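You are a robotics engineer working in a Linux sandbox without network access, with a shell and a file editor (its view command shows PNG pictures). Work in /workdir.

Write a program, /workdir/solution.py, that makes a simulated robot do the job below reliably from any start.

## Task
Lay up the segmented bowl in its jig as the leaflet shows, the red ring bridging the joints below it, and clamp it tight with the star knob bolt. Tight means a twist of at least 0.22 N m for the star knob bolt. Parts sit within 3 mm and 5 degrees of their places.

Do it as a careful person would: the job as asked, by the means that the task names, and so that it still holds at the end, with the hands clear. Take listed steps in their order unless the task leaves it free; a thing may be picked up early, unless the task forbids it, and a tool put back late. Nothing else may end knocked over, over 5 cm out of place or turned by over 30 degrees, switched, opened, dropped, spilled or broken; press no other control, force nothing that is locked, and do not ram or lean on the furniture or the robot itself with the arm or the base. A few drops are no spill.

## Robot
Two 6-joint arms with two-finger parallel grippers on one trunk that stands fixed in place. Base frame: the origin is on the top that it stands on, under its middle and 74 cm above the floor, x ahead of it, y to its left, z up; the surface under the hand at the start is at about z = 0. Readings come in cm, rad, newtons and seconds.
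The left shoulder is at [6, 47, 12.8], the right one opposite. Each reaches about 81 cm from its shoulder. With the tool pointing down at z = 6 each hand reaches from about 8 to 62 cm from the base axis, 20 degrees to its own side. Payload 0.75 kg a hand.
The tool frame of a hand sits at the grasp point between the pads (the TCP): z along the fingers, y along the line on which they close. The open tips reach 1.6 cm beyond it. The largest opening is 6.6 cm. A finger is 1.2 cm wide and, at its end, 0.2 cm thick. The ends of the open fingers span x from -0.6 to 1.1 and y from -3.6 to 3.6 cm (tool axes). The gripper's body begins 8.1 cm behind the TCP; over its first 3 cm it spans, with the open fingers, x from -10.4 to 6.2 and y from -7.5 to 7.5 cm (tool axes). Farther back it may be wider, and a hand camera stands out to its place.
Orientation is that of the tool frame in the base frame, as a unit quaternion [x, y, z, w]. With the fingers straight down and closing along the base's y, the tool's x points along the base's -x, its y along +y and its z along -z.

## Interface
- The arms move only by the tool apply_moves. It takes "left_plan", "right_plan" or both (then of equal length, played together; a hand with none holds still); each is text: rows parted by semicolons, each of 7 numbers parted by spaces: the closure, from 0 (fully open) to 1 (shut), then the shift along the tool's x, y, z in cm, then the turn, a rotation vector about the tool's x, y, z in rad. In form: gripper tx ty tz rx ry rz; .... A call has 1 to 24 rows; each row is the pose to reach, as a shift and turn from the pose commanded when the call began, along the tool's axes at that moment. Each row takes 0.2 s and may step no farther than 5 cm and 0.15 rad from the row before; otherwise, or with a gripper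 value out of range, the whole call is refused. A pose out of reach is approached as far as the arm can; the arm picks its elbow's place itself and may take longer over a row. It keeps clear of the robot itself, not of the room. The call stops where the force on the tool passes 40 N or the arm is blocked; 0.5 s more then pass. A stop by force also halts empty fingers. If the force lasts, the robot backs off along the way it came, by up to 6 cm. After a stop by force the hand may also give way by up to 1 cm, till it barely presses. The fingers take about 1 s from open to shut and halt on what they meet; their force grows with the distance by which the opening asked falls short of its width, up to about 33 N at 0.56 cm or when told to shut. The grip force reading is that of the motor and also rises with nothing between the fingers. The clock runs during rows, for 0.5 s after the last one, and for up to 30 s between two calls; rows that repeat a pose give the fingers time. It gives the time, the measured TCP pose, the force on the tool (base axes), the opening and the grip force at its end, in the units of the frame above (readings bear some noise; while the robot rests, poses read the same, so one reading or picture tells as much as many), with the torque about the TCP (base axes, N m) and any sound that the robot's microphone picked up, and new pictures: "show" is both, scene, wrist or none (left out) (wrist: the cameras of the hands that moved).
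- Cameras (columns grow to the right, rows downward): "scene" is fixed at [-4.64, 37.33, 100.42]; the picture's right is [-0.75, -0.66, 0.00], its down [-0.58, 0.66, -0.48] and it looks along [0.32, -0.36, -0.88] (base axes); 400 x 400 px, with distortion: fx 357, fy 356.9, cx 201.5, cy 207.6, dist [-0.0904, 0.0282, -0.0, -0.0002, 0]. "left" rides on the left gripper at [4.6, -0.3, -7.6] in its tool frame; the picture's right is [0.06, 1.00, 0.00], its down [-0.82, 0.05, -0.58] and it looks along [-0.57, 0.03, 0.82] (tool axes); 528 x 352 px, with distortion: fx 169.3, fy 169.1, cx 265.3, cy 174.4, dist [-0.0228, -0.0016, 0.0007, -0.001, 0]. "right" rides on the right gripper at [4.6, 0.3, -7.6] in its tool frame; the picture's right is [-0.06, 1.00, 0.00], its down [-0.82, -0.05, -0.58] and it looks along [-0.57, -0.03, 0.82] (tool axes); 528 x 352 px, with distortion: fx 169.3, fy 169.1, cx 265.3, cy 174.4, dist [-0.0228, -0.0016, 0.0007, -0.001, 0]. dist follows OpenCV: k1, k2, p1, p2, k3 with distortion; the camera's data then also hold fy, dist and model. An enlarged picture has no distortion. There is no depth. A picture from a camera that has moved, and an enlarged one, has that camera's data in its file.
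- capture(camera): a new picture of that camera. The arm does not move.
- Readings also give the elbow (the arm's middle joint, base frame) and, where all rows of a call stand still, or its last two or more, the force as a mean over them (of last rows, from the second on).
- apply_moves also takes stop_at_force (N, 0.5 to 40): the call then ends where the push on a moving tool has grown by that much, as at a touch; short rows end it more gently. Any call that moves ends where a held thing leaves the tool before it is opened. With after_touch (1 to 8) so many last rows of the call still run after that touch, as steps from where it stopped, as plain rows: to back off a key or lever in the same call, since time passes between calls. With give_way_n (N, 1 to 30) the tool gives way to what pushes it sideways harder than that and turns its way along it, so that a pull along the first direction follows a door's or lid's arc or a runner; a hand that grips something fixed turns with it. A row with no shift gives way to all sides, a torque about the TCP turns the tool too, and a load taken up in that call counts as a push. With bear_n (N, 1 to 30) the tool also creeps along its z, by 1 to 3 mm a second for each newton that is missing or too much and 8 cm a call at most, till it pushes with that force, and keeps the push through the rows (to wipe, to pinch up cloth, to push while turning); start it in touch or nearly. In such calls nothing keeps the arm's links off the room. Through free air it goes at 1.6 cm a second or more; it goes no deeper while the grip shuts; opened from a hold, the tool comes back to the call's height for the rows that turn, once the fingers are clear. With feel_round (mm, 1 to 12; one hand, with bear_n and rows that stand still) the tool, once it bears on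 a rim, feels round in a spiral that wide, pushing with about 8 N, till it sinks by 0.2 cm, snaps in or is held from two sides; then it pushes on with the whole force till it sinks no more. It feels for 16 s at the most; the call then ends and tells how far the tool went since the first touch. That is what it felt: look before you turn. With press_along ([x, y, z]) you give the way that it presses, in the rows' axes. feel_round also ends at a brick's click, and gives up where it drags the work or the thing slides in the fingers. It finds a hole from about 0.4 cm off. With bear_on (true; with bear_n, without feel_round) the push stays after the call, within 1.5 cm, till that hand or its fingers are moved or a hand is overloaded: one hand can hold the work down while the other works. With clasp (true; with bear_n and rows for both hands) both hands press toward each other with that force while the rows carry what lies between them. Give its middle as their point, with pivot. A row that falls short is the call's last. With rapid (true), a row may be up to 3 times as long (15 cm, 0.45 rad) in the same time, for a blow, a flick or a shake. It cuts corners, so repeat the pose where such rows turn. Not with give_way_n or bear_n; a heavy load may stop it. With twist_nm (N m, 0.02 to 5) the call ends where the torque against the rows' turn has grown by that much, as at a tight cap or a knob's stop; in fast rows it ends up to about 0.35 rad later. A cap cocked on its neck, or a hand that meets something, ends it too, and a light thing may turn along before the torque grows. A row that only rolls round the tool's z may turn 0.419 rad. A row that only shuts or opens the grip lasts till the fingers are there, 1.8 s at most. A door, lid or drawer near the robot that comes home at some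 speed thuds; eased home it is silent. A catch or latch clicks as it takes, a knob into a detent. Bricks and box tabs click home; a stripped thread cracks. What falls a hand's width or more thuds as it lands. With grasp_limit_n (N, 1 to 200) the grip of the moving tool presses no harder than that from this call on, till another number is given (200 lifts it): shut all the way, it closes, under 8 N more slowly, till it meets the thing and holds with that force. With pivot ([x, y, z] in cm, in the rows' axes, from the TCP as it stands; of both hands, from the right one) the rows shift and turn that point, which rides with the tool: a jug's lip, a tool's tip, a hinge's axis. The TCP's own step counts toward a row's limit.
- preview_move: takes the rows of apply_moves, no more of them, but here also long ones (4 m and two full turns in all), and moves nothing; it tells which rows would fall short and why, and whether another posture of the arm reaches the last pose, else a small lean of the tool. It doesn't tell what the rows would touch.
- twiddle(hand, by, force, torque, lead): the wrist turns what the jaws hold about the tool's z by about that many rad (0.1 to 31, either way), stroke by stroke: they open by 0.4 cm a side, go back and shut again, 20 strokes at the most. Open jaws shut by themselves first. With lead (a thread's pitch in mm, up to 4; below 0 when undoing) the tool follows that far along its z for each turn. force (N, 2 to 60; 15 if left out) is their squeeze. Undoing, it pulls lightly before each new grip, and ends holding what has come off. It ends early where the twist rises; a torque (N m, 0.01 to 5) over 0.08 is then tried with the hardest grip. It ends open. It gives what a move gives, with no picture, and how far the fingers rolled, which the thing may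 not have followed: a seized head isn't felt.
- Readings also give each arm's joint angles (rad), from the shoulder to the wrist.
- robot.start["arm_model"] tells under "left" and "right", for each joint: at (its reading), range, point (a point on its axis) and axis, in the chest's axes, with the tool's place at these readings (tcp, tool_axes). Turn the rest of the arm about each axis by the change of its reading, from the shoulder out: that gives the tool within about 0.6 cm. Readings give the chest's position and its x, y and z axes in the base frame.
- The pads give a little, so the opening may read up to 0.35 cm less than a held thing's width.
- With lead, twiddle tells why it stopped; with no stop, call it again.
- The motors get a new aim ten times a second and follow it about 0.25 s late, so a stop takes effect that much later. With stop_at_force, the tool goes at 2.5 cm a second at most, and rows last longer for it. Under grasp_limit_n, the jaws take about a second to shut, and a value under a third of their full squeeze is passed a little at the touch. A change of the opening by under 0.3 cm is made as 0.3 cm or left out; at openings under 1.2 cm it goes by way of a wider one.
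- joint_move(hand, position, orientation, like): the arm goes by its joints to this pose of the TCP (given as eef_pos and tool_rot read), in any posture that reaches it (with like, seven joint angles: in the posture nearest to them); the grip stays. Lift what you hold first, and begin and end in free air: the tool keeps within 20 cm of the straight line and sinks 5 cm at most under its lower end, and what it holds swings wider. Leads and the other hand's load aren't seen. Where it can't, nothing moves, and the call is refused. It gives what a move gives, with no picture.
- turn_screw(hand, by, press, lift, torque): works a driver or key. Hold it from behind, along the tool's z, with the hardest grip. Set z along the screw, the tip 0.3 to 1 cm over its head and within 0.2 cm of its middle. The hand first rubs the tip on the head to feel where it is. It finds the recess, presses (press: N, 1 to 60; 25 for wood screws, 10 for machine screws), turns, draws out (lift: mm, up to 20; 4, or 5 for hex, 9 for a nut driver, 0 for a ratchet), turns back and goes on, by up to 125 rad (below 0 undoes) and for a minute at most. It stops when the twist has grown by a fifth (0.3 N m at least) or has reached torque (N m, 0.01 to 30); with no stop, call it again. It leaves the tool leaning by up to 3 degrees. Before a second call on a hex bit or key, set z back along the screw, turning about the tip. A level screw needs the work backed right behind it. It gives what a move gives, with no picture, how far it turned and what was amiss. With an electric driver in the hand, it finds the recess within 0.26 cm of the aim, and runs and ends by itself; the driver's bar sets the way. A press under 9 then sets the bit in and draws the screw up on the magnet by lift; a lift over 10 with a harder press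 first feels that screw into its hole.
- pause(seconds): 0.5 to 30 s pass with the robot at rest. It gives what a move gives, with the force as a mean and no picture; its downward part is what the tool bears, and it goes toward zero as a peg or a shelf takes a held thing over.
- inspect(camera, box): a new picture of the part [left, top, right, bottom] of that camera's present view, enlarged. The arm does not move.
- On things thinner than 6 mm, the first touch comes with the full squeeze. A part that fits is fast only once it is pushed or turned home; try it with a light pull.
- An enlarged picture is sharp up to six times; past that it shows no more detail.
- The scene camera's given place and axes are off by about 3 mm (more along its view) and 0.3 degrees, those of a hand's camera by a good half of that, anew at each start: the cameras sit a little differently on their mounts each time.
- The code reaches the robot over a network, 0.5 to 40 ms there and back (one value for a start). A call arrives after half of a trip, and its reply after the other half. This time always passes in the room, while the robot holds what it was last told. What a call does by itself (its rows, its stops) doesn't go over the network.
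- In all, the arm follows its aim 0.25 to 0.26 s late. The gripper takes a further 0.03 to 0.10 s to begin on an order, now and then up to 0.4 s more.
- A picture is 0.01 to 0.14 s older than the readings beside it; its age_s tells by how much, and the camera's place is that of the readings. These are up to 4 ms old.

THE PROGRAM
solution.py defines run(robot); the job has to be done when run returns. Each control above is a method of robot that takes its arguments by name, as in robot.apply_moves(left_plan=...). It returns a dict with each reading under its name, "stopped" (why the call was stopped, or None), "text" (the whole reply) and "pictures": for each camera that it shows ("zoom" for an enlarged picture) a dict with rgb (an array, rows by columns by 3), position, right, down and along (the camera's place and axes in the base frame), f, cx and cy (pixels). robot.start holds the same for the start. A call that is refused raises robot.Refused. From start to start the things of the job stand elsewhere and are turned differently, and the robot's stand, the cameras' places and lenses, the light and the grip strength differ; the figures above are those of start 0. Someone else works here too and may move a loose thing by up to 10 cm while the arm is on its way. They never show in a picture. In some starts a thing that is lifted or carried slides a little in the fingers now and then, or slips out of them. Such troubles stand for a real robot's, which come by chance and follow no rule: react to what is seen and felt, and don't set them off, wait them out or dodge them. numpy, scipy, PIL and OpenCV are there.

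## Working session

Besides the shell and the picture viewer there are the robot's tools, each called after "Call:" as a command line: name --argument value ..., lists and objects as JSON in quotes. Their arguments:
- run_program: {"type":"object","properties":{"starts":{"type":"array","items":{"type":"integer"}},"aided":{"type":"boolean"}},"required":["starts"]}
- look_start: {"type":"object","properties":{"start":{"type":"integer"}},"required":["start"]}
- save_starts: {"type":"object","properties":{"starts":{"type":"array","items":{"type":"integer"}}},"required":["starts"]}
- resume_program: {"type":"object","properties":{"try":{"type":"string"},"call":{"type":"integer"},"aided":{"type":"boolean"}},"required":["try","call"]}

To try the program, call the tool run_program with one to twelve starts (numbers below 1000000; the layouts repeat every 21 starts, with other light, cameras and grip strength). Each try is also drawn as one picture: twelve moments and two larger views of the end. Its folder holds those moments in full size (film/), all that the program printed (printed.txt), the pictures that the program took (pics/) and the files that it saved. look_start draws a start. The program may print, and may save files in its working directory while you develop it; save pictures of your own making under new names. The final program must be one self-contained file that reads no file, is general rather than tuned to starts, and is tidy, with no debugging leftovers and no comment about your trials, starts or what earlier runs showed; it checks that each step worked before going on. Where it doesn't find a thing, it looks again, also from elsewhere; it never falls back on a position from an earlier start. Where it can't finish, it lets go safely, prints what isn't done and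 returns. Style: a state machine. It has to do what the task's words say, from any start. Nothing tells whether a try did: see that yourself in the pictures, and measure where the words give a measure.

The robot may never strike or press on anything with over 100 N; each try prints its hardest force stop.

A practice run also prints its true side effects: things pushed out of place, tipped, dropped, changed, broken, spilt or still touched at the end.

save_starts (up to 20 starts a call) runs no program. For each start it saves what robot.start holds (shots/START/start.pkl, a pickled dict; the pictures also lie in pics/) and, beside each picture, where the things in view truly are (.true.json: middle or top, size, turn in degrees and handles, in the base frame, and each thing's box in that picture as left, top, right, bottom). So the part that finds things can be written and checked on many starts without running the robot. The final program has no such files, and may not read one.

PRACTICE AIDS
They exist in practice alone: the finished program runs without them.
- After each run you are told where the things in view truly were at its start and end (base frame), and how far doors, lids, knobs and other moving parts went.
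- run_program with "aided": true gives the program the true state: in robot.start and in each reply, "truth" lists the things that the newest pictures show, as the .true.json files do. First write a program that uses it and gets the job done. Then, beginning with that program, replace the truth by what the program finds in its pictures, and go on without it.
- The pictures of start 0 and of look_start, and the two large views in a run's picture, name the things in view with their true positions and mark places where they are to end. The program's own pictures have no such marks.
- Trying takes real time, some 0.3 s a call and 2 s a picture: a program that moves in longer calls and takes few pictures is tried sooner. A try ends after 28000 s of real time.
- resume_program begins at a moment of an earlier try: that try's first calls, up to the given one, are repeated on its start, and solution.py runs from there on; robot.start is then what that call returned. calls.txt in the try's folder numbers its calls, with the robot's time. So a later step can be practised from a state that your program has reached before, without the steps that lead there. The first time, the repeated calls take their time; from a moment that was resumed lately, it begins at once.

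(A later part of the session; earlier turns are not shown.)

```bash
cd /workdir && ls -la . src dev runs && cat build.sh
```

```text
.:
total 96
drwxr-xr-x  9 agent agent  4096 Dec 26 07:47 .
drwxr-xr-x 22 root  root   4096 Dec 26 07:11 ..
-rwxr-xr-x  1 agent agent   166 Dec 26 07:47 build.sh
drwxr-xr-x  2 agent agent  4096 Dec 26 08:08 dev
drwxr-xr-x  2 agent agent  4096 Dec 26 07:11 pics
drwxr-xr-x 19 agent agent  4096 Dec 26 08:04 runs
drwxr-xr-x 22 agent agent  4096 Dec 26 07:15 shots
-rw-r--r--  1 agent agent 50501 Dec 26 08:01 solution.py
drwxr-xr-x  2 agent agent  4096 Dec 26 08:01 src
drwxr-xr-x  3 agent agent  4096 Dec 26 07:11 start0
drwxr-xr-x  2 agent agent  4096 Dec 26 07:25 v

dev:
total 27572
drwxr-xr-x 2 agent agent     4096 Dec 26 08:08 .
drwxr-xr-x 9 agent agent     4096 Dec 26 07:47 ..
-rw-r--r-- 1 agent agent    17728 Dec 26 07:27 cams5.pkl
-rw-r--r-- 1 agent agent     5957 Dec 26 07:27 cams5b.pkl
-rw-r--r-- 1 agent agent     1710 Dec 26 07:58 common.py
-rw-r--r-- 1 agent agent     1397 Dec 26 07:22 e2.py
-rw-r--r-- 1 agent agent      944 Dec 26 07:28 e3.py
-rw-r--r-- 1 agent agent     1647 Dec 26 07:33 e4.py
-rw-r--r-- 1 agent agent     1234 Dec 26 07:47 e5.py
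-rw-r--r-- 1 agent agent     1632 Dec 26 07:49 e6.py
-rw-r--r-- 1 agent agent      907 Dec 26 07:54 e7.py
-rw-r--r-- 1 agent agent      780 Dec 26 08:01 e8.py
-rw-r--r-- 1 agent agent     1403 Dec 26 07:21 kin0.py
-rw-r--r-- 1 agent agent     2110 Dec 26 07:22 lib0.py
-rw-r--r-- 1 agent agent      635 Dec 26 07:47 logwrap.py
-rw-r--r-- 1 agent agent      923 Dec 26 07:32 plot.py
-rw-r--r-- 1 agent agent     1479 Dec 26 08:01 sim.py
-rw-r--r-- 1 agent agent      762 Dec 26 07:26 t1.py
-rw-r--r-- 1 agent agent     2251 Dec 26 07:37 t10.py
-rw-r--r-- 1 agent agent     2582 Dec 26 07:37 t11.py
-rw-r--r-- 1 agent agent      748 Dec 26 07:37 t12.py
-rw-r--r-- 1 agent agent     1879 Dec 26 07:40 t13.py
-rw-r--r-- 1 agent agent      906 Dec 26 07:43 t14.py
-rw-r--r-- 1 agent agent     1199 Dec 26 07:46 t15.py
-rw-r--r-- 1 agent agent      810 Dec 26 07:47 t16.py
-rw-r--r-- 1 agent agent      400 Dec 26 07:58 t17.py
-rw-r--r-- 1 agent agent      601 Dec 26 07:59 t18.py
-rw-r--r-- 1 agent agent     1169 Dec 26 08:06 t19.py
-rw-r--r-- 1 agent agent     2100 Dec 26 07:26 t2.py
-rw-r--r-- 1 agent agent      533 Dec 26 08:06 t20.py
-rw-r--r-- 1 agent agent     2155 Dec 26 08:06 t21.py
-rw-r--r-- 1 agent agent     1836 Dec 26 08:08 t22.py
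-rw-r--r-- 1 agent agent     2170 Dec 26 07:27 t3.py
-rw-r--r-- 1 agent agent     2529 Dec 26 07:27 t4.py
-rw-r--r-- 1 agent agent      903 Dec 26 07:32 t5.py
-rw-r--r-- 1 agent agent      995 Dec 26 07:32 t6.py
-rw-r--r-- 1 agent agent     1184 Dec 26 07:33 t7.py
-rw-r--r-- 1 agent agent     1396 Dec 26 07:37 t8.py
-rw-r--r-- 1 agent agent      832 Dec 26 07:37 t9.py
-rw-r--r-- 1 agent agent     6703 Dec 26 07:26 vis0.py
-rw-r--r-- 1 agent agent 28043165 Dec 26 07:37 z7.pkl

runs:
total 76
drwxr-xr-x 19 agent agent 4096 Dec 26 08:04 .
drwxr-xr-x  9 agent agent 4096 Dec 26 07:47 ..
drwxr-xr-x  3 agent agent 4096 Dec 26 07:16 002_start1
drwxr-xr-x  4 agent agent 4096 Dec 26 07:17 003_start0
drwxr-xr-x  4 agent agent 4096 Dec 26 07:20 004_start0
drwxr-xr-x  4 agent agent 4096 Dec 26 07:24 005_start0
drwxr-xr-x  4 agent agent 4096 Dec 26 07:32 006_start0
drwxr-xr-x  4 agent agent 4096 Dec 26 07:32 006_start3
drwxr-xr-x  4 agent agent 4096 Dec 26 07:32 006_start8
drwxr-xr-x  4 agent agent 4096 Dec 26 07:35 007_start0
drwxr-xr-x  4 agent agent 4096 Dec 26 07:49 008_start1
drwxr-xr-x  4 agent agent 4096 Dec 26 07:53 009_start1
drwxr-xr-x  4 agent agent 4096 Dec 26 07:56 010_start7
drwxr-xr-x  4 agent agent 4096 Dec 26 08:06 011_start12
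drwxr-xr-x  4 agent agent 4096 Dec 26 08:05 011_start2
drwxr-xr-x  4 agent agent 4096 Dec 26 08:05 011_start3
drwxr-xr-x  4 agent agent 4096 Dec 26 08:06 011_start4
drwxr-xr-x  4 agent agent 4096 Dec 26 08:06 011_start6
drwxr-xr-x  4 agent agent 4096 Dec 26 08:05 011_start8

src:
total 68
drwxr-xr-x 2 agent agent  4096 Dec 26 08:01 .
drwxr-xr-x 9 agent agent  4096 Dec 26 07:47 ..
-rw-r--r-- 1 agent agent  2645 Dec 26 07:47 1_geometry.py
-rw-r--r-- 1 agent agent 12444 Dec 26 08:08 2_arm.py
-rw-r--r-- 1 agent agent  6819 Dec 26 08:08 3_shapes.py
-rw-r--r-- 1 agent agent 16211 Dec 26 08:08 4_vision.py
-rw-r--r-- 1 agent agent  7848 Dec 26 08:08 5_world.py
-rw-r--r-- 1 agent agent  6002 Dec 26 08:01 6_planner.py
#!/bin/bash
# build.sh files... -> solution.py
cd /workdir; cat "$@" > solution.py; python -c "import ast;ast.parse(open('solution.py').read())" && wc -l solution.py
```

```bash
cd /workdir && cat src/1_geometry.py src/2_arm.py
```

```text
"""Lays up the segmented bowl in its jig and clamps it with the star knob bolt.

The job is a state machine (class Job). Lengths are in cm and angles in rad. A pose is a 4 x 4 matrix
in the base frame; a small motion is a shift and a rotation vector, six numbers in base axes.
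"""
import itertools
from collections import Counter, namedtuple

import cv2
import numpy as np
from numpy.linalg import inv, norm
from scipy.optimize import linear_sum_assignment
from scipy.spatial import ConvexHull
from scipy.spatial.transform import Rotation

# ---------------------------------------------------------------------------------------- geometry

X, Y, Z = np.eye(3)
DEG = np.pi / 180
EIGHTH = np.pi / 4


def rot(vector):
    return cv2.Rodrigues(np.asarray(vector, float))[0]


def rotvec(matrix):
    return Rotation.from_matrix(matrix).as_rotvec()


def pose(axes, place=(0, 0, 0)):
    result = np.eye(4)
    result[:3, :3], result[:3, 3] = axes, place
    return result


def shift(x=0.0, y=0.0, z=0.0):
    return pose(np.eye(3), (x, y, z))


def turn(vector):
    return pose(rot(vector))


def level(x, y, z, yaw):
    return pose(rot(Z * yaw), (x, y, z))


def yaw_of(frame):
    return np.arctan2(frame[1, 0], frame[0, 0])


def wrap(angle, period=2 * np.pi):
    return (angle + period / 2) % period - period / 2


def apply(frame, points):
    return np.asarray(points) @ frame[:3, :3].T + frame[:3, 3]


def difference(goal, start):
    """The small motion that takes start to goal."""
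    return np.r_[goal[:3, 3] - start[:3, 3], rotvec(goal[:3, :3] @ start[:3, :3].T)]


def nudge(frame, motion):
    return pose(rot(motion[3:]) @ frame[:3, :3], frame[:3, 3] + motion[:3])


def lever(offset):
    """Carries a small motion over to a point that lies at this offset on the same body."""
    result = np.eye(6)
    result[:3, 3:] = np.cross(np.eye(3), offset).T
    return result


def unit(vectors):
    return vectors / np.maximum(norm(vectors, axis=-1, keepdims=True), 1e-9)


def polygon(radius, corners, phase=0.0):
    angles = phase + 2 * np.pi * np.arange(corners) / corners
    return radius * np.c_[np.cos(angles), np.sin(angles)]


def extrude(outline, low, high):
    return np.array([(x, y, z) for z in (low, high) for x, y in outline])


def hull(points):
    """The planes (normal, offset) that bound these points, as rows."""
    return np.unique(ConvexHull(points).equations.round(6), axis=0)


def outside(planes, points):
    """How far each point lies outside a hull at least; below zero, it lies inside."""
    return (points @ planes[:, :3].T + planes[:, 3]).max(axis=-1)


DOWN = pose(np.diag([-1.0, 1.0, -1.0]))


# --------------------------------------------------------------------------------------------- arms

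UPPER_ARM, ELBOW_BEND, FOREARM, HAND = 30.587, 0.1959, 30.0, 19.975
JOINTS = [0, 1, 3, 4, 5, 6]
FLANGE = np.array([[0.0, 0.0, 1.0], [0.0, 1.0, 0.0], [-1.0, 0.0, 0.0]])
FULL_OPENING = 6.6
ROW_STEP, ROW_TURN, ROWS = 4.0, 0.135, 24

# Spread of what the motors do not tell: joint offsets, joint gains, sag, link lengths, the place of
# the arm's foot and the seat of the hand. RIPPLE is what is left over at any one posture.
ERROR_SPREAD = np.r_[[0.02] * 3, [0.035] * 3, [0.006] * 6, [0.004] * 3, [0.1] * 2,
                     1.0, 1.0, 0.3, 0.003, 0.003, [0.12] * 3, [0.005] * 3]
RIPPLE = np.r_[[0.08] * 3, [0.0025] * 3]


class Trouble(Exception):
    """A step did not work."""


class Link:
    """Passes calls on to the robot and keeps the newest readings."""

    def __init__(self, robot):
        self.robot, self.readings = robot, robot.start

    def call(self, name, **arguments):
        try:
            reply = getattr(self.robot, name)(**arguments)
        except self.robot.Refused as refusal:
            raise Trouble(f"{name} was refused: {refusal}") from refusal
        if "left_eef_pos" in reply:
            self.readings = reply
        return reply


class Arm:
    """One arm. Poses are true ones: the arm learns from its camera how far its motors are off."""

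    def __init__(self, link, name):
        self.link, self.name = link, name
        self.side = -1 if name == "left" else 1
        self.signs = np.array([self.side, 1, 1, self.side, 1, self.side])
        model = link.readings["arm_model"][name]
        self.shoulder = np.add(model["point"][1], link.readings["chest position"])
        self.limits = np.array(model["range"])[JOINTS]
        self.mount = inv(self.read_pose()) @ camera_pose(link.readings["pictures"][name])
        self.errors, self.doubt = np.zeros(len(ERROR_SPREAD)), np.diag(ERROR_SPREAD ** 2)
        self.ripple = np.zeros(6)
        self.command, self.in_step = self.joints(), False
        self.drag = np.zeros((2, 6))
        self.opening = FULL_OPENING

    # Readings

    def reading(self, key):
        return self.link.readings[f"{self.name}_{key}"]

    def read_pose(self):
        return pose(Rotation.from_quat(self.reading("tool_rot")).as_matrix(), self.reading("eef_pos"))

    def joints(self):
        """The motors' angles, refined by the finer reading of the tool's pose."""
        coarse = np.array(self.reading("joint angles"))[JOINTS] * self.signs
        tool, jacobian, _ = self.chain(coarse)
        weight = np.r_[[0.07] * 3, [1.0] * 3]
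        system = np.vstack([jacobian * weight[:, None], np.eye(6)])
        misfit = np.r_[difference(self.read_pose(), tool) * weight, np.zeros(6)]
        return coarse + np.linalg.lstsq(system, misfit, rcond=None)[0]

    def tool(self):
        return self.forward(self.joints())[0]

    # Kinematics

    def chain(self, q):
        """The tool's nominal pose, its Jacobian, and a point on each joint's axis."""
        waist = rot(Z * q[0])
        fore = waist @ rot(Y * (q[1] + q[2] - np.pi / 2))
        rolled = fore @ rot(X * q[3])
        hand = rolled @ rot(Y * q[4]) @ rot(X * q[5])
        elbow = self.shoulder + waist @ rot(Y * (q[1] + ELBOW_BEND)) @ Z * UPPER_ARM
        wrist = elbow + fore[:, 0] * FOREARM
        tool = pose(hand @ FLANGE, wrist + hand[:, 0] * HAND)
        axes = np.array([Z, waist[:, 1], waist[:, 1], fore[:, 0], rolled[:, 1], hand[:, 0]])
        points = np.array([self.shoulder, self.shoulder, elbow, wrist, wrist, wrist])
        return tool, np.vstack([np.cross(axes, tool[:3, 3] - points).T, axes.T]), points

    def solve(self, tool):
        """Nominal joint angles for a pose (elbow up, wrist bent down), or None beyond reach."""
        wrist = tool[:3, 3] - HAND * tool[:3, 2] - self.shoulder
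        span = norm(wrist)
        if not 15 < span < UPPER_ARM + FOREARM - 0.2:
            return None
        at_shoulder = np.arccos((UPPER_ARM ** 2 + span ** 2 - FOREARM ** 2) / (2 * UPPER_ARM * span))
        at_elbow = np.arccos((span ** 2 - UPPER_ARM ** 2 - FOREARM ** 2) / (2 * UPPER_ARM * FOREARM))
        waist = np.arctan2(wrist[1], wrist[0])
        shoulder = np.arccos(wrist[2] / span) - at_shoulder - ELBOW_BEND
        elbow = at_elbow + ELBOW_BEND
        rest = (rot(Z * waist) @ rot(Y * (shoulder + elbow - np.pi / 2))).T @ tool[:3, :3] @ FLANGE.T
        return np.array([waist, shoulder, elbow, np.arctan2(rest[1, 0], -rest[2, 0]),
                         np.arccos(np.clip(rest[0, 0], -1, 1)), np.arctan2(rest[0, 1], rest[0, 2])])

    def loads(self, q):
        """The lever of the hand's weight about each joint."""
        tool, jacobian, _ = self.chain(q)
        return (lever(-10 * tool[:3, 2]) @ jacobian)[2]

    def forward(self, q):
        """The true pose at these motor angles, and how it depends on each of the arm's errors."""
        tool, jacobian, points = self.chain(q + self.errors[:6])
        links = np.c_[unit(points[2:4] - points[1:3]), np.zeros((2, 3))].T
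        effect = np.hstack([jacobian, jacobian * (q - [0.7 * self.side, 0.4, 1, 0, 1.6, 0]),
                            (jacobian * (self.loads(q) - [0, -42, -28, 0, 0, 0]) / 10)[:, [1, 2, 4]], links,
                            lever(tool[:3, 3] - self.shoulder)[:, :5], np.kron(np.eye(2), tool[:3, :3])])
        return nudge(tool, effect[:, 6:] @ self.errors[6:] + self.ripple), effect

    def inverse(self, goal):
        """The motor angles that truly bring the tool to this pose."""
        q = self.solve(goal)
        if q is None:
            raise Trouble(f"the {self.name} arm cannot reach the pose")
        q = q - self.errors[:6]
        for _ in range(4):
            tool, effect = self.forward(q)
            q = q + np.clip(np.linalg.solve(effect[:, :6], difference(goal, tool)), -0.1, 0.1)
        return q

    # Calibration

    def camera(self):
        """Where the camera should be, and the covariance of that."""
        self.ripple = np.zeros(6)
        tool, effect = self.forward(self.joints())
        camera = tool @ self.mount
        carry = lever(camera[:3, 3] - tool[:3, 3])
        return camera, carry @ (effect @ self.doubt @ effect.T + np.diag(RIPPLE ** 2)) @ carry.T

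    def learn(self, camera, covariance):
        """Takes in where a picture showed the camera to be (a Kalman update)."""
        q, seen = self.joints(), camera @ inv(self.mount)
        self.ripple = np.zeros(6)
        tool, effect = self.forward(q)
        carry = lever(seen[:3, 3] - camera[:3, 3])
        expected = effect @ self.doubt @ effect.T + np.diag(RIPPLE ** 2)
        gain = self.doubt @ effect.T @ inv(expected)
        self.errors = self.errors + gain @ difference(seen, tool)
        self.doubt = self.doubt - gain @ (expected - carry @ covariance @ carry.T) @ gain.T
        self.ripple = difference(seen, self.forward(q)[0])

    # Motion

    def lead(self, q, direction):
        """How far the command must lie from the wanted angles to overcome weight and friction."""
        loads = self.loads(q)
        friction = [2.4, 1.2, 7.0, 2.4, 3.2, 2.1] + np.abs(loads) * [0, 0.25, 0, 0.2, 0.2, 0]
        weight = loads * [0, 0.38, 0.29, 0.3, 0.3, 0]
        return (weight + direction * friction) / 1000 + np.where(direction > 0, *self.drag)

    def steps(self, start, goal, stretch=1.0):
        """Joint angles from start to goal, each a row's step from the last."""
        travel = np.abs(goal - start) @ [58, 58, 48, 20, 20, 0]
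        samples = [self.chain(q)[0] for q in np.linspace(start, goal, 2 + int(travel / 12))]
        moves = np.array([difference(b, a) for a, b in zip(samples, samples[1:])])
        rows = max(norm(moves[:, :3], axis=1).max() / ROW_STEP, norm(moves[:, 3:], axis=1).max() / ROW_TURN)
        return list(np.linspace(start, goal, 1 + max(1, int(np.ceil(rows * len(moves) / stretch))))[1:])

    def rows(self, path):
        """The text of rows that lead through these commanded angles."""
        origin = inv(self.chain(self.command)[0])
        moves = [origin @ self.chain(q)[0] for q in path]
        closure = 1 - self.opening / FULL_OPENING
        return ";".join(" ".join(f"{v:.5f}" for v in np.r_[closure, m[:3, 3], rotvec(m[:3, :3])]) for m in moves)

    def send(self, commands, **options):
        for first in range(0, len(commands), ROWS):
            part = commands[first:first + ROWS]
            reply = self.link.call("apply_moves", **{f"{self.name}_plan": self.rows(part)}, **options)
            self.command = part[-1]
            fault = reply["stopped"] or next((f"{k}: {reply[k]}" for k in reply if "out of reach" in k), None)
            if fault:
                self.lose_step()
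                raise Trouble(f"the {self.name} arm stopped ({fault})")

    def follow(self, path, **options):
        """Drives the motors through these angles, and returns how each of them moved last."""
        here = self.joints()
        targets = []
        for goal in path:
            targets += self.steps(targets[-1] if targets else here, goal)
        commands, direction = [self.command], np.zeros(6)
        for target in ease([here] + targets):
            moving = np.abs(target - here) > np.where(direction * (target - here) > 0, 0, 0.0005)
            direction = np.where(moving, np.sign(target - here), direction)
            here = np.where(moving, target, here)
            command = np.where(moving, target + self.lead(target, direction), commands[-1])
            commands += self.steps(commands[-1], command, 1.08)
        self.send(commands[1:], **options)
        return direction

    def arrive(self, path):
        """Follows a path that ends in free air, and learns from the miss how the joints drag."""
        direction = self.follow(path)
        miss = path[-1] - self.joints()
        if np.abs(miss).max() > 0.05:
            raise Trouble(f"something holds the {self.name} arm back")
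        self.drag += 0.4 * np.clip(miss, -0.006, 0.006) * [direction > 0, direction < 0]

    def line(self, *goals):
        """Joint angles along straight lines from the tool through these poses."""
        path, here = [], self.tool()
        for goal in goals:
            motion = difference(goal, here)
            count = int(np.ceil(max(norm(motion[:3]) / 2.5, norm(motion[3:]) / 0.1, 1e-6)))
            path += [self.inverse(nudge(here, motion * (i + 1) / count)) for i in range(count)]
            here = goal
        return path

    def settle(self, goal, tolerance, point=(0, 0, 0)):
        """Goes straight to a pose in free air and corrects till this point of the tool is there."""
        for _ in range(5):
            self.arrive(self.line(goal))
            tool = self.tool()
            miss = norm(apply(goal, point) - apply(tool, point))
            if miss < tolerance and norm(difference(goal, tool)[3:]) < tolerance / 5:
                return
        if miss > 3 * tolerance:
            raise Trouble(f"the {self.name} arm does not come to rest where it should")

    def set_opening(self, opening):
        """Moves the fingers alone, and returns the width between them."""
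        self.opening = opening
        self.send([self.command])
        return self.reading("grip_width")

    def lose_step(self):
        """Notes that the robot has changed the commanded pose by itself."""
        q = self.joints()
        self.command, self.in_step = q + self.lead(q, np.zeros(6)), False

    def fall_in_step(self):
        """Sets the commanded pose outright, in free air, so that it is known exactly again."""
        tool = self.chain(self.command)[0]
        self.link.call("joint_move", hand=self.name, position=tool[:3, 3].tolist(),
                       orientation=Rotation.from_matrix(tool[:3, :3]).as_quat().tolist(),
                       like=np.insert(self.command * self.signs, 2, 0).tolist())
        self.in_step = True


def ease(path):
    """Retimes a path so that it slows down toward its end."""
    left = np.r_[0, 0.06, 0.24, 0.6, 1.2, np.arange(2, len(path))]
    times = len(path) - 1 - left[left < len(path) - 1][::-1]
    return np.array([np.interp(times, np.arange(len(path)), angles) for angles in np.transpose(path)]).T


def camera_pose(picture):
    axes = np.array([picture["right"], picture["down"], picture["along"]]).T
    return pose(Rotation.from_matrix(axes).as_matrix(), picture["position"])
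```

```bash
cd /workdir && cat src/3_shapes.py src/4_vision.py
```

```text
# ------------------------------------------------------------------------------------------- shapes

# Heights in the jig, from the table up.
FLOOR, RIM, RING, FOOT, SPACER = 1.6, 2.2, 2.0, 2.8, 1.6
RIM_APOTHEM = 8.67
SHANK, HUB, KNOB = 9.15, 1.0, 1.6
TIP = SHANK + HUB + KNOB / 2


class Shape:
    """A thing's solid pieces, and points along the edges that a camera can see on it.

    Each edge point has a direction and the normals of the two faces that meet there. A point with a
    radius stands for the outline of a rod, and one marked as a line for a drawn line.
    """

    def __init__(self):
        self.samples, self.solids = np.zeros((0, 14)), []
        self.corners, self.skin = np.zeros((0, 3)), np.zeros((0, 3))

    def edge(self, start, end, face, other_face, radius=0.0, line=False):
        start, end = np.array(start, float), np.array(end, float)
        count = max(1, round(norm(end - start) / 0.4))
        places = start + np.outer(0.07 + 0.86 * (np.arange(count) + 0.5) / count, end - start)
        rest = np.tile(np.r_[unit(end - start), face, other_face, radius, line], (count, 1))
        self.samples = np.vstack([self.samples, np.c_[places, rest]])
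        return self

    def loop(self, outline, z, face=None, hollow=False):
        """The edge round a level outline, where its wall meets a face or stands on something."""
        for start, end in zip(outline, np.roll(outline, -1, axis=0)):
            wall = np.cross(np.r_[unit(end - start), 0], Z) * (-1 if hollow else 1)
            self.edge(np.r_[start, z], np.r_[end, z], wall, wall if face is None else face)
        return self

    def solid(self, points):
        self.solids.append(hull(points))
        self.corners = np.vstack([self.corners, points])
        return self

    def prism(self, outline, low, high):
        walls = np.cross(np.c_[unit(np.roll(outline, -1, axis=0) - outline), np.zeros(len(outline))], Z)
        for corner, wall, last_wall in zip(outline, walls, np.roll(walls, 1, axis=0)):
            self.edge(np.r_[corner, low], np.r_[corner, high], wall, last_wall)
        return self.loop(outline, high, Z).loop(outline, low, -Z).solid(extrude(outline, low, high))

    def cylinder(self, radius, low, high, bottom=-Z, top=Z):
        outline = polygon(radius * 1.003, 12 * int(np.clip(radius * 1.2, 1, 6)))
        for side in (-radius, radius):
            self.edge(Z * low, Z * high, Z, Z, radius=side)
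        return self.loop(outline, high, top).loop(outline, low, bottom).solid(extrude(polygon(radius, 16), low, high))

    def hole(self, radius, z):
        return self.loop(polygon(radius * 1.03, 12), z, Z, hollow=True)

    def coloured_at(self, outline, z):
        """Sets the points at which the thing's colour is read."""
        self.skin = np.c_[outline, np.full(len(outline), z)]
        return self


def segment_shape(width, length):
    inner = length / 2 - width * np.tan(EIGHTH / 2)
    outline = np.array([(width, -length), (width, length), (-width, 2 * inner), (-width, -2 * inner)]) / 2
    inside = [(x, y) for x in (-0.9, 0, 0.9) for y in np.linspace(-1.5, 1.5, 5)]
    return Shape().prism(outline, -RING / 2, RING / 2).coloured_at(inside, RING / 2)


def jig_shape():
    inner, outer = (polygon(apothem / np.cos(EIGHTH / 2), 8, EIGHTH / 2) for apothem in (RIM_APOTHEM, 10.03))
    shape = Shape().loop(outer, RIM, Z).loop(inner, RIM, Z, hollow=True).hole(0.93, FLOOR)
    for i in range(8):
        shape.solid(extrude([inner[i - 1], inner[i], outer[i - 1], outer[i]], 0, RIM))
        shape.edge(np.r_[inner[i] * 0.34, FLOOR], np.r_[inner[i] * 0.93, FLOOR], Z, Z, line=True)
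    return shape.solid(extrude(outer, 0, FLOOR)).coloured_at(polygon(9.4, 24), RIM)


def leaflet_shape():
    """The leaflet leans back on a stand; its origin is the middle of its lower edge."""
    shape = Shape().edge((0, -21, 0), (0, 21, 0), Z, Z).edge((0, -21, 0), (12, -21, 29), -X, -X)
    shape.edge((0, 21, 0), (12, 21, 29), -X, -X)
    return shape.solid([(x, y, z) for x, z in ((0, 0), (12, 29), (20, 0)) for y in (-21, 21)])


BIG_WIDTH, RED_WIDTH = 3.4, 3.2
SHAPES = {
    "dark": segment_shape(BIG_WIDTH, 7.06),
    "pale": segment_shape(BIG_WIDTH, 7.06),
    "red": segment_shape(RED_WIDTH, 6.14),
    "foot": Shape().cylinder(6, 0, 1.4).cylinder(2.3, 1.4, FOOT).hole(0.5, FOOT).coloured_at(polygon(4.4, 16), 1.4),
    "spacer": Shape().cylinder(1.7, 0, SPACER).hole(0.49, SPACER).coloured_at(polygon(1.1, 12), SPACER),
    "bolt": Shape().cylinder(1.95, -KNOB / 2, KNOB / 2).cylinder(0.9, SHANK - TIP, -KNOB / 2, top=None)
                   .cylinder(0.39, -TIP, SHANK - TIP, top=None),
    "block": Shape().prism(polygon(2.2 * np.sqrt(2), 4, EIGHTH), 0, 4.5).coloured_at(polygon(1.5, 12), 4.5),
    "jig": jig_shape(),
    "leaflet": leaflet_shape(),
}
SEGMENTS = ("dark", "pale", "red")
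WANTED = Counter(dark=4, pale=4, red=8, foot=1, spacer=1, bolt=1, block=1)

# How each kind lies on a level top, and the turn about the upright after which it looks the same.
RESTS = {kind: np.eye(4) for kind in SHAPES}
RESTS.update({kind: shift(z=RING / 2) for kind in SEGMENTS}, bolt=shift(z=1.85) @ turn(-Y * 82.3 * DEG))
PERIODS = {kind: 2 * np.pi for kind in SHAPES}
PERIODS.update(foot=0, spacer=0, block=2 * EIGHTH, jig=EIGHTH)


def finger(opening, side):
    """The corners of one finger in the tool frame."""
    corners = np.array([(0.77, 0, 1.6), (-0.27, 0, 1.6), (0.77, 0.2, 1.6), (-0.27, 0.2, 1.6), (0.89, 0.72, 0.6),
                        (2.35, 0.8, -4.45), (2.25, 3.24, -4.1), (2.15, 3.1, -5.4), (-2.3, 3.1, -5.4),
                        (-3.3, 1.0, -5.2), (-2.1, 0, -5.9), (2.0, 0, -5.9)])
    return (corners + Y * opening / 2) * [1, side, 1]


def fingertip_shape(opening):
    shape = Shape()
    for side in (-1, 1):
        near, far, along_near, along_far = (np.array(
            [(0.772, 0, 1.6), (-0.266, -0.01, 1.6), (0.887, 0.723, 0.6), (-0.971, 0.179, -0.4)])
            + Y * opening / 2) * [1, side, 1]
        for start, end in ((near, far), (near, along_near), (far, along_far)):
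            for third in range(3):
                shape.edge(start + (end - start) * third / 3, start + (end - start) * (third + 1) / 3, -Z, -Z)
    return shape


class Thing:
    """A part or a fixture, and where it is. Its doubt is the spread of that pose, in base axes."""

    def __init__(self, kind, frame, doubt=(0.5, 0.5, 0, 0, 0, 0.1), shape=None):
        self.kind, self.pose, self.doubt = kind, frame, np.array(doubt, float)
        self.shape, self.merit = shape or SHAPES[kind], 1.0

    @property
    def place(self):
        return self.pose[:3, 3]

    def corners(self):
        return apply(self.pose, self.shape.corners)

    def solids(self):
        back = inv(self.pose)
        return [planes @ back for planes in self.shape.solids]


# ------------------------------------------------------------------------------------------- vision

Edges = namedtuple("Edges", "points pixels normals offsets contrast weights")


def sample(image, pixels):
    """The image's values at these pixels, which may come in any arrangement."""
    flat = np.float32(pixels).reshape(-1, 2)
    grid = np.resize(flat, (len(flat) // 1024 + 1, 1024, 2))
    values = cv2.remap(image, grid, None, cv2.INTER_LINEAR, borderMode=cv2.BORDER_REPLICATE)
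    return values.reshape(-1, *image.shape[2:])[:len(flat)].reshape(*pixels.shape[:-1], *image.shape[2:])


class View:
    """A picture and the pose of its camera. A hand's view also knows where the fingers are in it."""

    def __init__(self, picture, arm=None):
        self.rgb = np.float32(picture["rgb"])
        self.size = np.array(self.rgb.shape[1::-1])
        self.focal = np.array([picture["f"], picture.get("fy", picture["f"])])
        self.centre = np.array([picture["cx"], picture["cy"]])
        self.lens = np.array(picture.get("dist", np.zeros(5)), float)
        self.arm, self.blind = arm, np.zeros(self.rgb.shape[:2], np.uint8)
        self.pose, self.doubt = arm.camera() if arm else (camera_pose(picture), None)
        smooth = np.log(cv2.GaussianBlur(self.rgb, (0, 0), 0.8) + 8)
        self.warmth, self.light = smooth[..., 0] - smooth[..., 2], smooth.mean(axis=2)
        if arm:
            self.opening = arm.reading("grip_width")
            for side in (-1, 1):
                self.blind_out(finger(self.opening, side), side)

    def blind_out(self, corners, side):
        """Marks what a finger and its carriage hide."""
        tip, knee = self.project(apply(self.tool, corners[:2])), self.project(apply(self.tool, corners[[6, 9]]))
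        aside, below = self.focal * [2 * side, 0], self.focal * [0, 2]
        outline = [*tip, knee[0], knee[0] + aside, knee[0] + aside + below, knee[1] + below, knee[1]]
        area = cv2.fillPoly(np.zeros_like(self.blind), [np.int32(outline)], 1)
        margin = int(self.focal[0] / 30) * 2 + 1
        self.blind |= cv2.dilate(area, np.ones((margin, margin), np.uint8))

    @property
    def eye(self):
        return self.pose[:3, 3]

    @property
    def tool(self):
        return self.pose @ inv(self.arm.mount)

    def project(self, points):
        local = (points - self.eye) @ self.pose[:3, :3]
        x, y = (np.clip(local[..., i] / np.maximum(local[..., 2], 1e-3), -2.3, 2.3) for i in (0, 1))
        k1, k2, p1, p2, _ = self.lens
        square = np.minimum(x * x + y * y, 5)
        radial = 1 + k1 * square + k2 * square ** 2
        bent = [x * radial + 2 * p1 * x * y + p2 * (square + 2 * x * x),
                y * radial + 2 * p2 * x * y + p1 * (square + 2 * y * y)]
        return np.stack(bent, axis=-1) * self.focal + self.centre

    def ground(self, pixels, z):
        """Where the rays through these pixels meet the level z."""
        matrix = np.c_[np.r_[np.diag(self.focal), [[0, 0]]], np.r_[self.centre, 1]]
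        plain = cv2.undistortPoints(np.float64(pixels).reshape(-1, 1, 2), matrix, self.lens)[:, 0]
        rays = np.c_[plain, np.ones(len(plain))] @ self.pose[:3, :3].T
        points = self.eye + rays * (z - self.eye[2]) / np.minimum(rays[:, 2:], -1e-3)
        return points.reshape(*np.shape(pixels)[:-1], 3)

    def scale(self, point):
        """Pixels to the centimetre at this point."""
        return self.focal[0] / max((point - self.eye) @ self.pose[:3, 2], 1.0)

    def shows(self, points, solids=()):
        """Which of these points are in the picture, with neither a finger nor a solid before them."""
        pixels = self.project(points)
        shown = ((pixels > 3) & (pixels < self.size - 4)).all(axis=1)
        if self.arm and shown.any():
            column, row = np.int32(pixels[shown]).T
            between = np.abs(apply(inv(self.tool), points[shown])[:, 1]) < self.opening / 2 + 0.25
            shown[shown] = (between & (row < self.centre[1] + 0.92 * self.focal[1])) | (self.blind[row, column] == 0)
        for planes in solids:
            if not shown.any():
                break
            here, there = points[shown] @ planes[:, :3].T + planes[:, 3] + 0.02, planes @ np.r_[self.eye, 1] + 0.02
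            with np.errstate(divide="ignore", invalid="ignore"):
                crossing = here / (here - there)
            enters = np.where(here > there, crossing, 0.004).max(axis=1)
            leaves = np.where(here < there, crossing, 1.0).min(axis=1)
            shown[shown] = np.maximum(enters, 0.004) > leaves
        return shown

    def edge_points(self, thing):
        """The thing's edge points that face the camera, with their directions and line marks."""
        samples, axes = thing.shape.samples, thing.pose[:3, :3]
        points, along, radius = apply(thing.pose, samples[:, :3]), samples[:, 3:6] @ axes.T, samples[:, 12:13]
        sight = unit(self.eye - points)
        facing = np.maximum(*((samples[:, i:i + 3] @ axes.T * sight).sum(axis=1) for i in (6, 9))) > 0.1
        keep = facing | (radius[:, 0] != 0)
        points = points + radius * unit(np.cross(along, sight))
        return points[keep], along[keep], samples[keep, 13] > 0

    def edges(self, points, along, is_line, reach):
        """Seeks across each edge point, this many pixels either way, for the edge in the picture."""
        pixels = self.project(points)
        runs = (self.project(points + 0.01 * along) - pixels) * 40
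        normals = unit(runs) @ [[0, 1], [-1, 0]]
        steps = np.arange(-reach - 2, reach + 2.01, 0.5)
        across = pixels[:, None] + steps[:, None] * normals[:, None]
        profile = np.mean([sample(self.rgb, across + s * unit(runs)[:, None]) for s in (-1.2, 0, 1.2)], axis=0)
        step = norm(profile[:, 5:-1] + profile[:, 4:-2] - profile[:, 2:-4] - profile[:, 1:-5], axis=2) / 2
        grey = profile.sum(axis=2) / np.sqrt(3)
        valley = (grey[:, 6:] + grey[:, :-6]) / 2 - grey[:, 3:-3]
        strength = np.where(is_line[:, None], valley * (np.minimum(grey[:, 6:], grey[:, :-6]) > grey[:, 3:-3]), step)
        steps, middle = steps[4:-4], strength[:, 1:-1]
        peaks = (middle >= strength[:, :-2]) & (middle > strength[:, 2:]) & (middle > 4)
        merit = peaks * np.clip(middle, 0, 40) ** 0.7 * np.exp(-0.5 * (steps / (0.6 * reach)) ** 2)
        best = merit.argmax(axis=1)
        before, peak, after = (strength[np.arange(len(best)), best + i] for i in range(3))
        offsets = steps[best] + 0.25 * (before - after) / np.minimum(before - 2 * peak + after, -1e-6)
        contrast = np.where(merit.max(axis=1) > 0, peak, 0)
        return Edges(points, pixels, normals, offsets, contrast, np.minimum(norm(runs, axis=1) / 3, 1))

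    def slopes(self, edges, origin):
        """How far each edge moves in the picture for a small motion of its thing about the origin."""
        by_shift = np.stack([((self.project(edges.points + 1e-3 * axis) - edges.pixels) * edges.normals).sum(axis=1)
                             for axis in np.eye(3)], axis=1) * 1e3
        return np.c_[by_shift, np.cross(edges.points - origin, by_shift)]

    def visible_edges(self, things, others=()):
        """The edge points in plain view of each of these things."""
        found = []
        for thing in things:
            points, along, is_line = self.edge_points(thing)
            shown = self.shows(points, [s for o in (*things, *others) if self.may_hide(o, thing) for s in o.solids()])
            found.append((points[shown], along[shown], is_line[shown]))
        return found

    def may_hide(self, other, thing):
        if not other.shape.solids or not thing.shape.solids:
            return False
        a, b = self.project(other.corners()), self.project(thing.corners())
        return (a.min(axis=0) < b.max(axis=0)).all() and (b.min(axis=0) < a.max(axis=0)).all()

    def fit(self, things, others=(), reaches=(6, 4, 3, 2, 2), camera=False):
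        """Moves the things, within their doubt, and if asked the camera, till their edges meet the
        picture's. Returns the share of each thing's edges that was found, None for one out of view."""
        starts = [self.pose] + [thing.pose for thing in things]
        prior = np.diag(np.concatenate([np.zeros(6)] + [thing.doubt for thing in things]) ** 2 + 1e-10)
        moved, support = np.zeros(len(prior)), [None] * len(things)
        if camera:
            prior[:6, :6] = self.doubt
            moved[:6] = self.aim(things)
            self.pose = nudge(self.pose, moved[:6])
        prior = inv(prior)
        for reach in reaches:
            seen = {i: self.edges(*found, reach) for i, found in enumerate(self.visible_edges(things, others))
                    if len(found[0]) >= 8}
            if not seen:
                break
            slopes = []
            for i, edges in seen.items():
                slopes.append(np.zeros((len(edges.points), len(prior))))
                slopes[-1][:, :6] = -self.slopes(edges, self.eye)
                slopes[-1][:, 6 * i + 6:6 * i + 12] = self.slopes(edges, things[i].place)
            slopes, edges = np.vstack(slopes), Edges(*map(np.concatenate, zip(*seen.values())))
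            step = np.zeros(len(prior))
            for tolerance in np.maximum(0.45, 0.5 * reach * 0.75 ** np.arange(5)):
                misfit = (edges.offsets - slopes @ step) / tolerance
                weights = edges.weights * np.minimum(edges.contrast / 20, 1) / (1 + misfit ** 2) ** 2 / (2 * tolerance) ** 2
                information = slopes.T @ (slopes * weights[:, None]) + prior
                step = np.linalg.solve(information, slopes.T @ (weights * edges.offsets) - prior @ moved)
            moved = moved + step
            self.pose = nudge(starts[0], moved[:6])
            for i, thing in enumerate(things):
                thing.pose = nudge(starts[i + 1], moved[6 * i + 6:6 * i + 12])
            met = (np.abs(edges.offsets - slopes @ step) < 1) * np.minimum(edges.contrast / 8, 1)
            shares = np.split(met, np.cumsum([len(e.points) for e in seen.values()])[:-1])
            support = [None] * len(things)
            for i, share in zip(seen, shares):
                support[i] = np.average(share, weights=seen[i].weights + 1e-6)
        if camera and any(support):
            self.doubt = inv(information)[:6, :6]
        return support

    def aim(self, things):
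        """The motion of the camera, among all that its doubt allows, that best lays edges on edges."""
        points, along, is_line = map(np.concatenate, zip(*self.visible_edges(things)))
        if np.sum(~is_line) < 20:
            return np.zeros(6)
        edges = self.edges(points[~is_line], along[~is_line], is_line[~is_line], 1)
        slopes, root = -self.slopes(edges, self.eye), np.linalg.cholesky(self.doubt)
        _, spreads, ways = np.linalg.svd(slopes @ root / np.sqrt(len(slopes)), full_matrices=False)
        grids = [np.linspace(-3, 3, 1 + 2 * min(int(1.8 * s), 12)) if s > 0.56 else [0] for s in spreads[:4]]
        trials = np.array(list(itertools.product(*grids)))
        trials = trials[norm(trials, axis=1) < 3.6] @ ways[:4] @ root.T
        across = edges.pixels[:, None] + np.arange(-90, 91)[:, None] * edges.normals[:, None]
        profile = sample(cv2.GaussianBlur(self.rgb, (0, 0), 2), across)
        strength = np.minimum(norm(np.gradient(profile, axis=1), axis=2), 12) * edges.weights[:, None]
        merit = sum(row[np.clip(np.int32(trials @ slope + 90.5), 0, 180)] for row, slope in zip(strength, slopes))
        return trials[merit.argmax()]

    def outline(self, corners):
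        """Pixels a little inside and a little outside the silhouette of a convex piece."""
        ring = cv2.convexHull(np.float32(self.project(corners)))[:, 0]
        sides = np.roll(ring, -1, axis=0) - ring
        ends = np.cumsum(norm(sides, axis=1))
        stations = (np.arange(40) + 0.5) / 40 * ends[-1]
        side = np.searchsorted(ends, stations)
        pixels = ring[side] + sides[side] - unit(sides[side]) * (ends[side] - stations)[:, None]
        outward = unit(sides[side]) @ [[0, -1], [1, 0]] * max(2.2, 0.2 * self.scale(corners.mean(axis=0)))
        return np.array([pixels - outward, pixels + outward])

    def tint(self, thing):
        """How much redder, yellower and lighter the thing's top is than the table round it."""
        inner, outer = self.outline(thing.corners())
        top, around = (np.log(np.median(sample(self.rgb, pixels), axis=0) + 8)
                       for pixels in (self.project(apply(thing.pose, thing.shape.skin)), 2 * outer - inner))
        red, green, blue = top - around
        return red - green, green - blue, green

    def open_to(self, pixels):
        return ((pixels > 0) & (pixels < self.size - 1)).all(axis=-1) & (sample(self.blind, pixels) == 0)

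    def standout(self, thing, offsets=np.zeros((1, 3))):
        """How much of the thing's silhouette shows (up to 1), when shifted by each of these offsets."""
        moves = (self.project(thing.place + offsets) - self.project(thing.place))[:, None]
        if thing.kind == "bolt":
            knob = self.contrast(thing.corners()[:32], moves, self.light, -0.15)
            return np.minimum(self.rod(thing, moves), knob + 0.15)
        channel, step = (self.light, 0.3) if thing.kind in ("jig", "spacer", "pale") else (self.warmth, 0.15)
        return self.contrast(thing.corners(), moves, channel, step)

    def contrast(self, corners, moves, channel, step):
        pixels = self.outline(corners)[:, None] + moves
        inner, outer = sample(channel, pixels)
        return (np.tanh((inner - outer) / step) * self.open_to(pixels[1])).mean(axis=1)

    def rod(self, bolt, moves):
        """How well a thin rod shows along the bolt's shank, and ends at its tip."""
        axis = apply(bolt.pose, np.outer(np.r_[np.linspace(0.4, SHANK - 1.5, 12), -1, -1.6, -2.2] - TIP, Z))
        sideways = unit(np.cross(bolt.pose[:3, 2], self.eye - axis))
        pixels = self.project(axis + np.multiply.outer([-0.85, 0.85, -0.2, 0, 0.2], sideways))[:, None] + moves
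        left, right, *middle = sample(self.light, pixels)
        ridge = np.abs(middle - (left + right) / 2).max(axis=0) - 0.7 * np.abs(left - right)
        merit = np.tanh(ridge.clip(0) / 0.12) * self.open_to(pixels[3])
        return merit[:, :12].mean(axis=1) - 0.3 * merit[:, 12:].mean(axis=1)

    def match(self, kind, seed, span, rest=None):
        """The best place and turn for a thing of this kind that lies on the table near the seed."""
        rest = RESTS[kind] if rest is None else rest
        grid = np.linspace(-span, span, min(1 + 2 * int(span / 0.25), 21))
        offsets = np.array([(x, y, 0) for x in grid for y in grid])
        best = (-1, None)
        for yaw in np.arange(0, max(PERIODS[kind], 0.01), (3 if kind == "bolt" else 9) * DEG):
            thing = Thing(kind, level(*seed[:2], 0, yaw) @ rest)
            merits = self.standout(thing, offsets)
            if merits.max() > best[0]:
                thing.pose = shift(*offsets[merits.argmax()]) @ thing.pose
                best = (merits.max(), thing)
        return best

    def paint(self, mask, thing, margin=0.3):
        """Clears the thing's silhouette from a mask."""
        if ((thing.corners() - self.eye) @ self.pose[:3, 2]).max() > 1:
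            ring = np.int32(cv2.convexHull(np.float32(self.project(thing.corners()))))
            cv2.fillPoly(mask, [ring], 0)
            cv2.polylines(mask, [ring], True, 0, min(int(2 * margin * self.scale(thing.place)) + 3, 25))

    def seeds(self, mask, z, least):
        """The middles of a mask's patches that are at least so many cm across, the thickest first.
        What the caller clears from the mask meanwhile is left out."""
        for _ in range(40):
            depth = cv2.distanceTransform(np.pad(mask, 1), cv2.DIST_L2, 3)[1:-1, 1:-1]
            _, thickest, _, pixel = cv2.minMaxLoc(depth)
            if thickest < 2:
                return
            point = self.ground(np.array(pixel), z)
            cv2.circle(mask, pixel, int(thickest * 1.3) + 1, 0, -1)
            if 2 * thickest > least * self.scale(point):
                yield point
```

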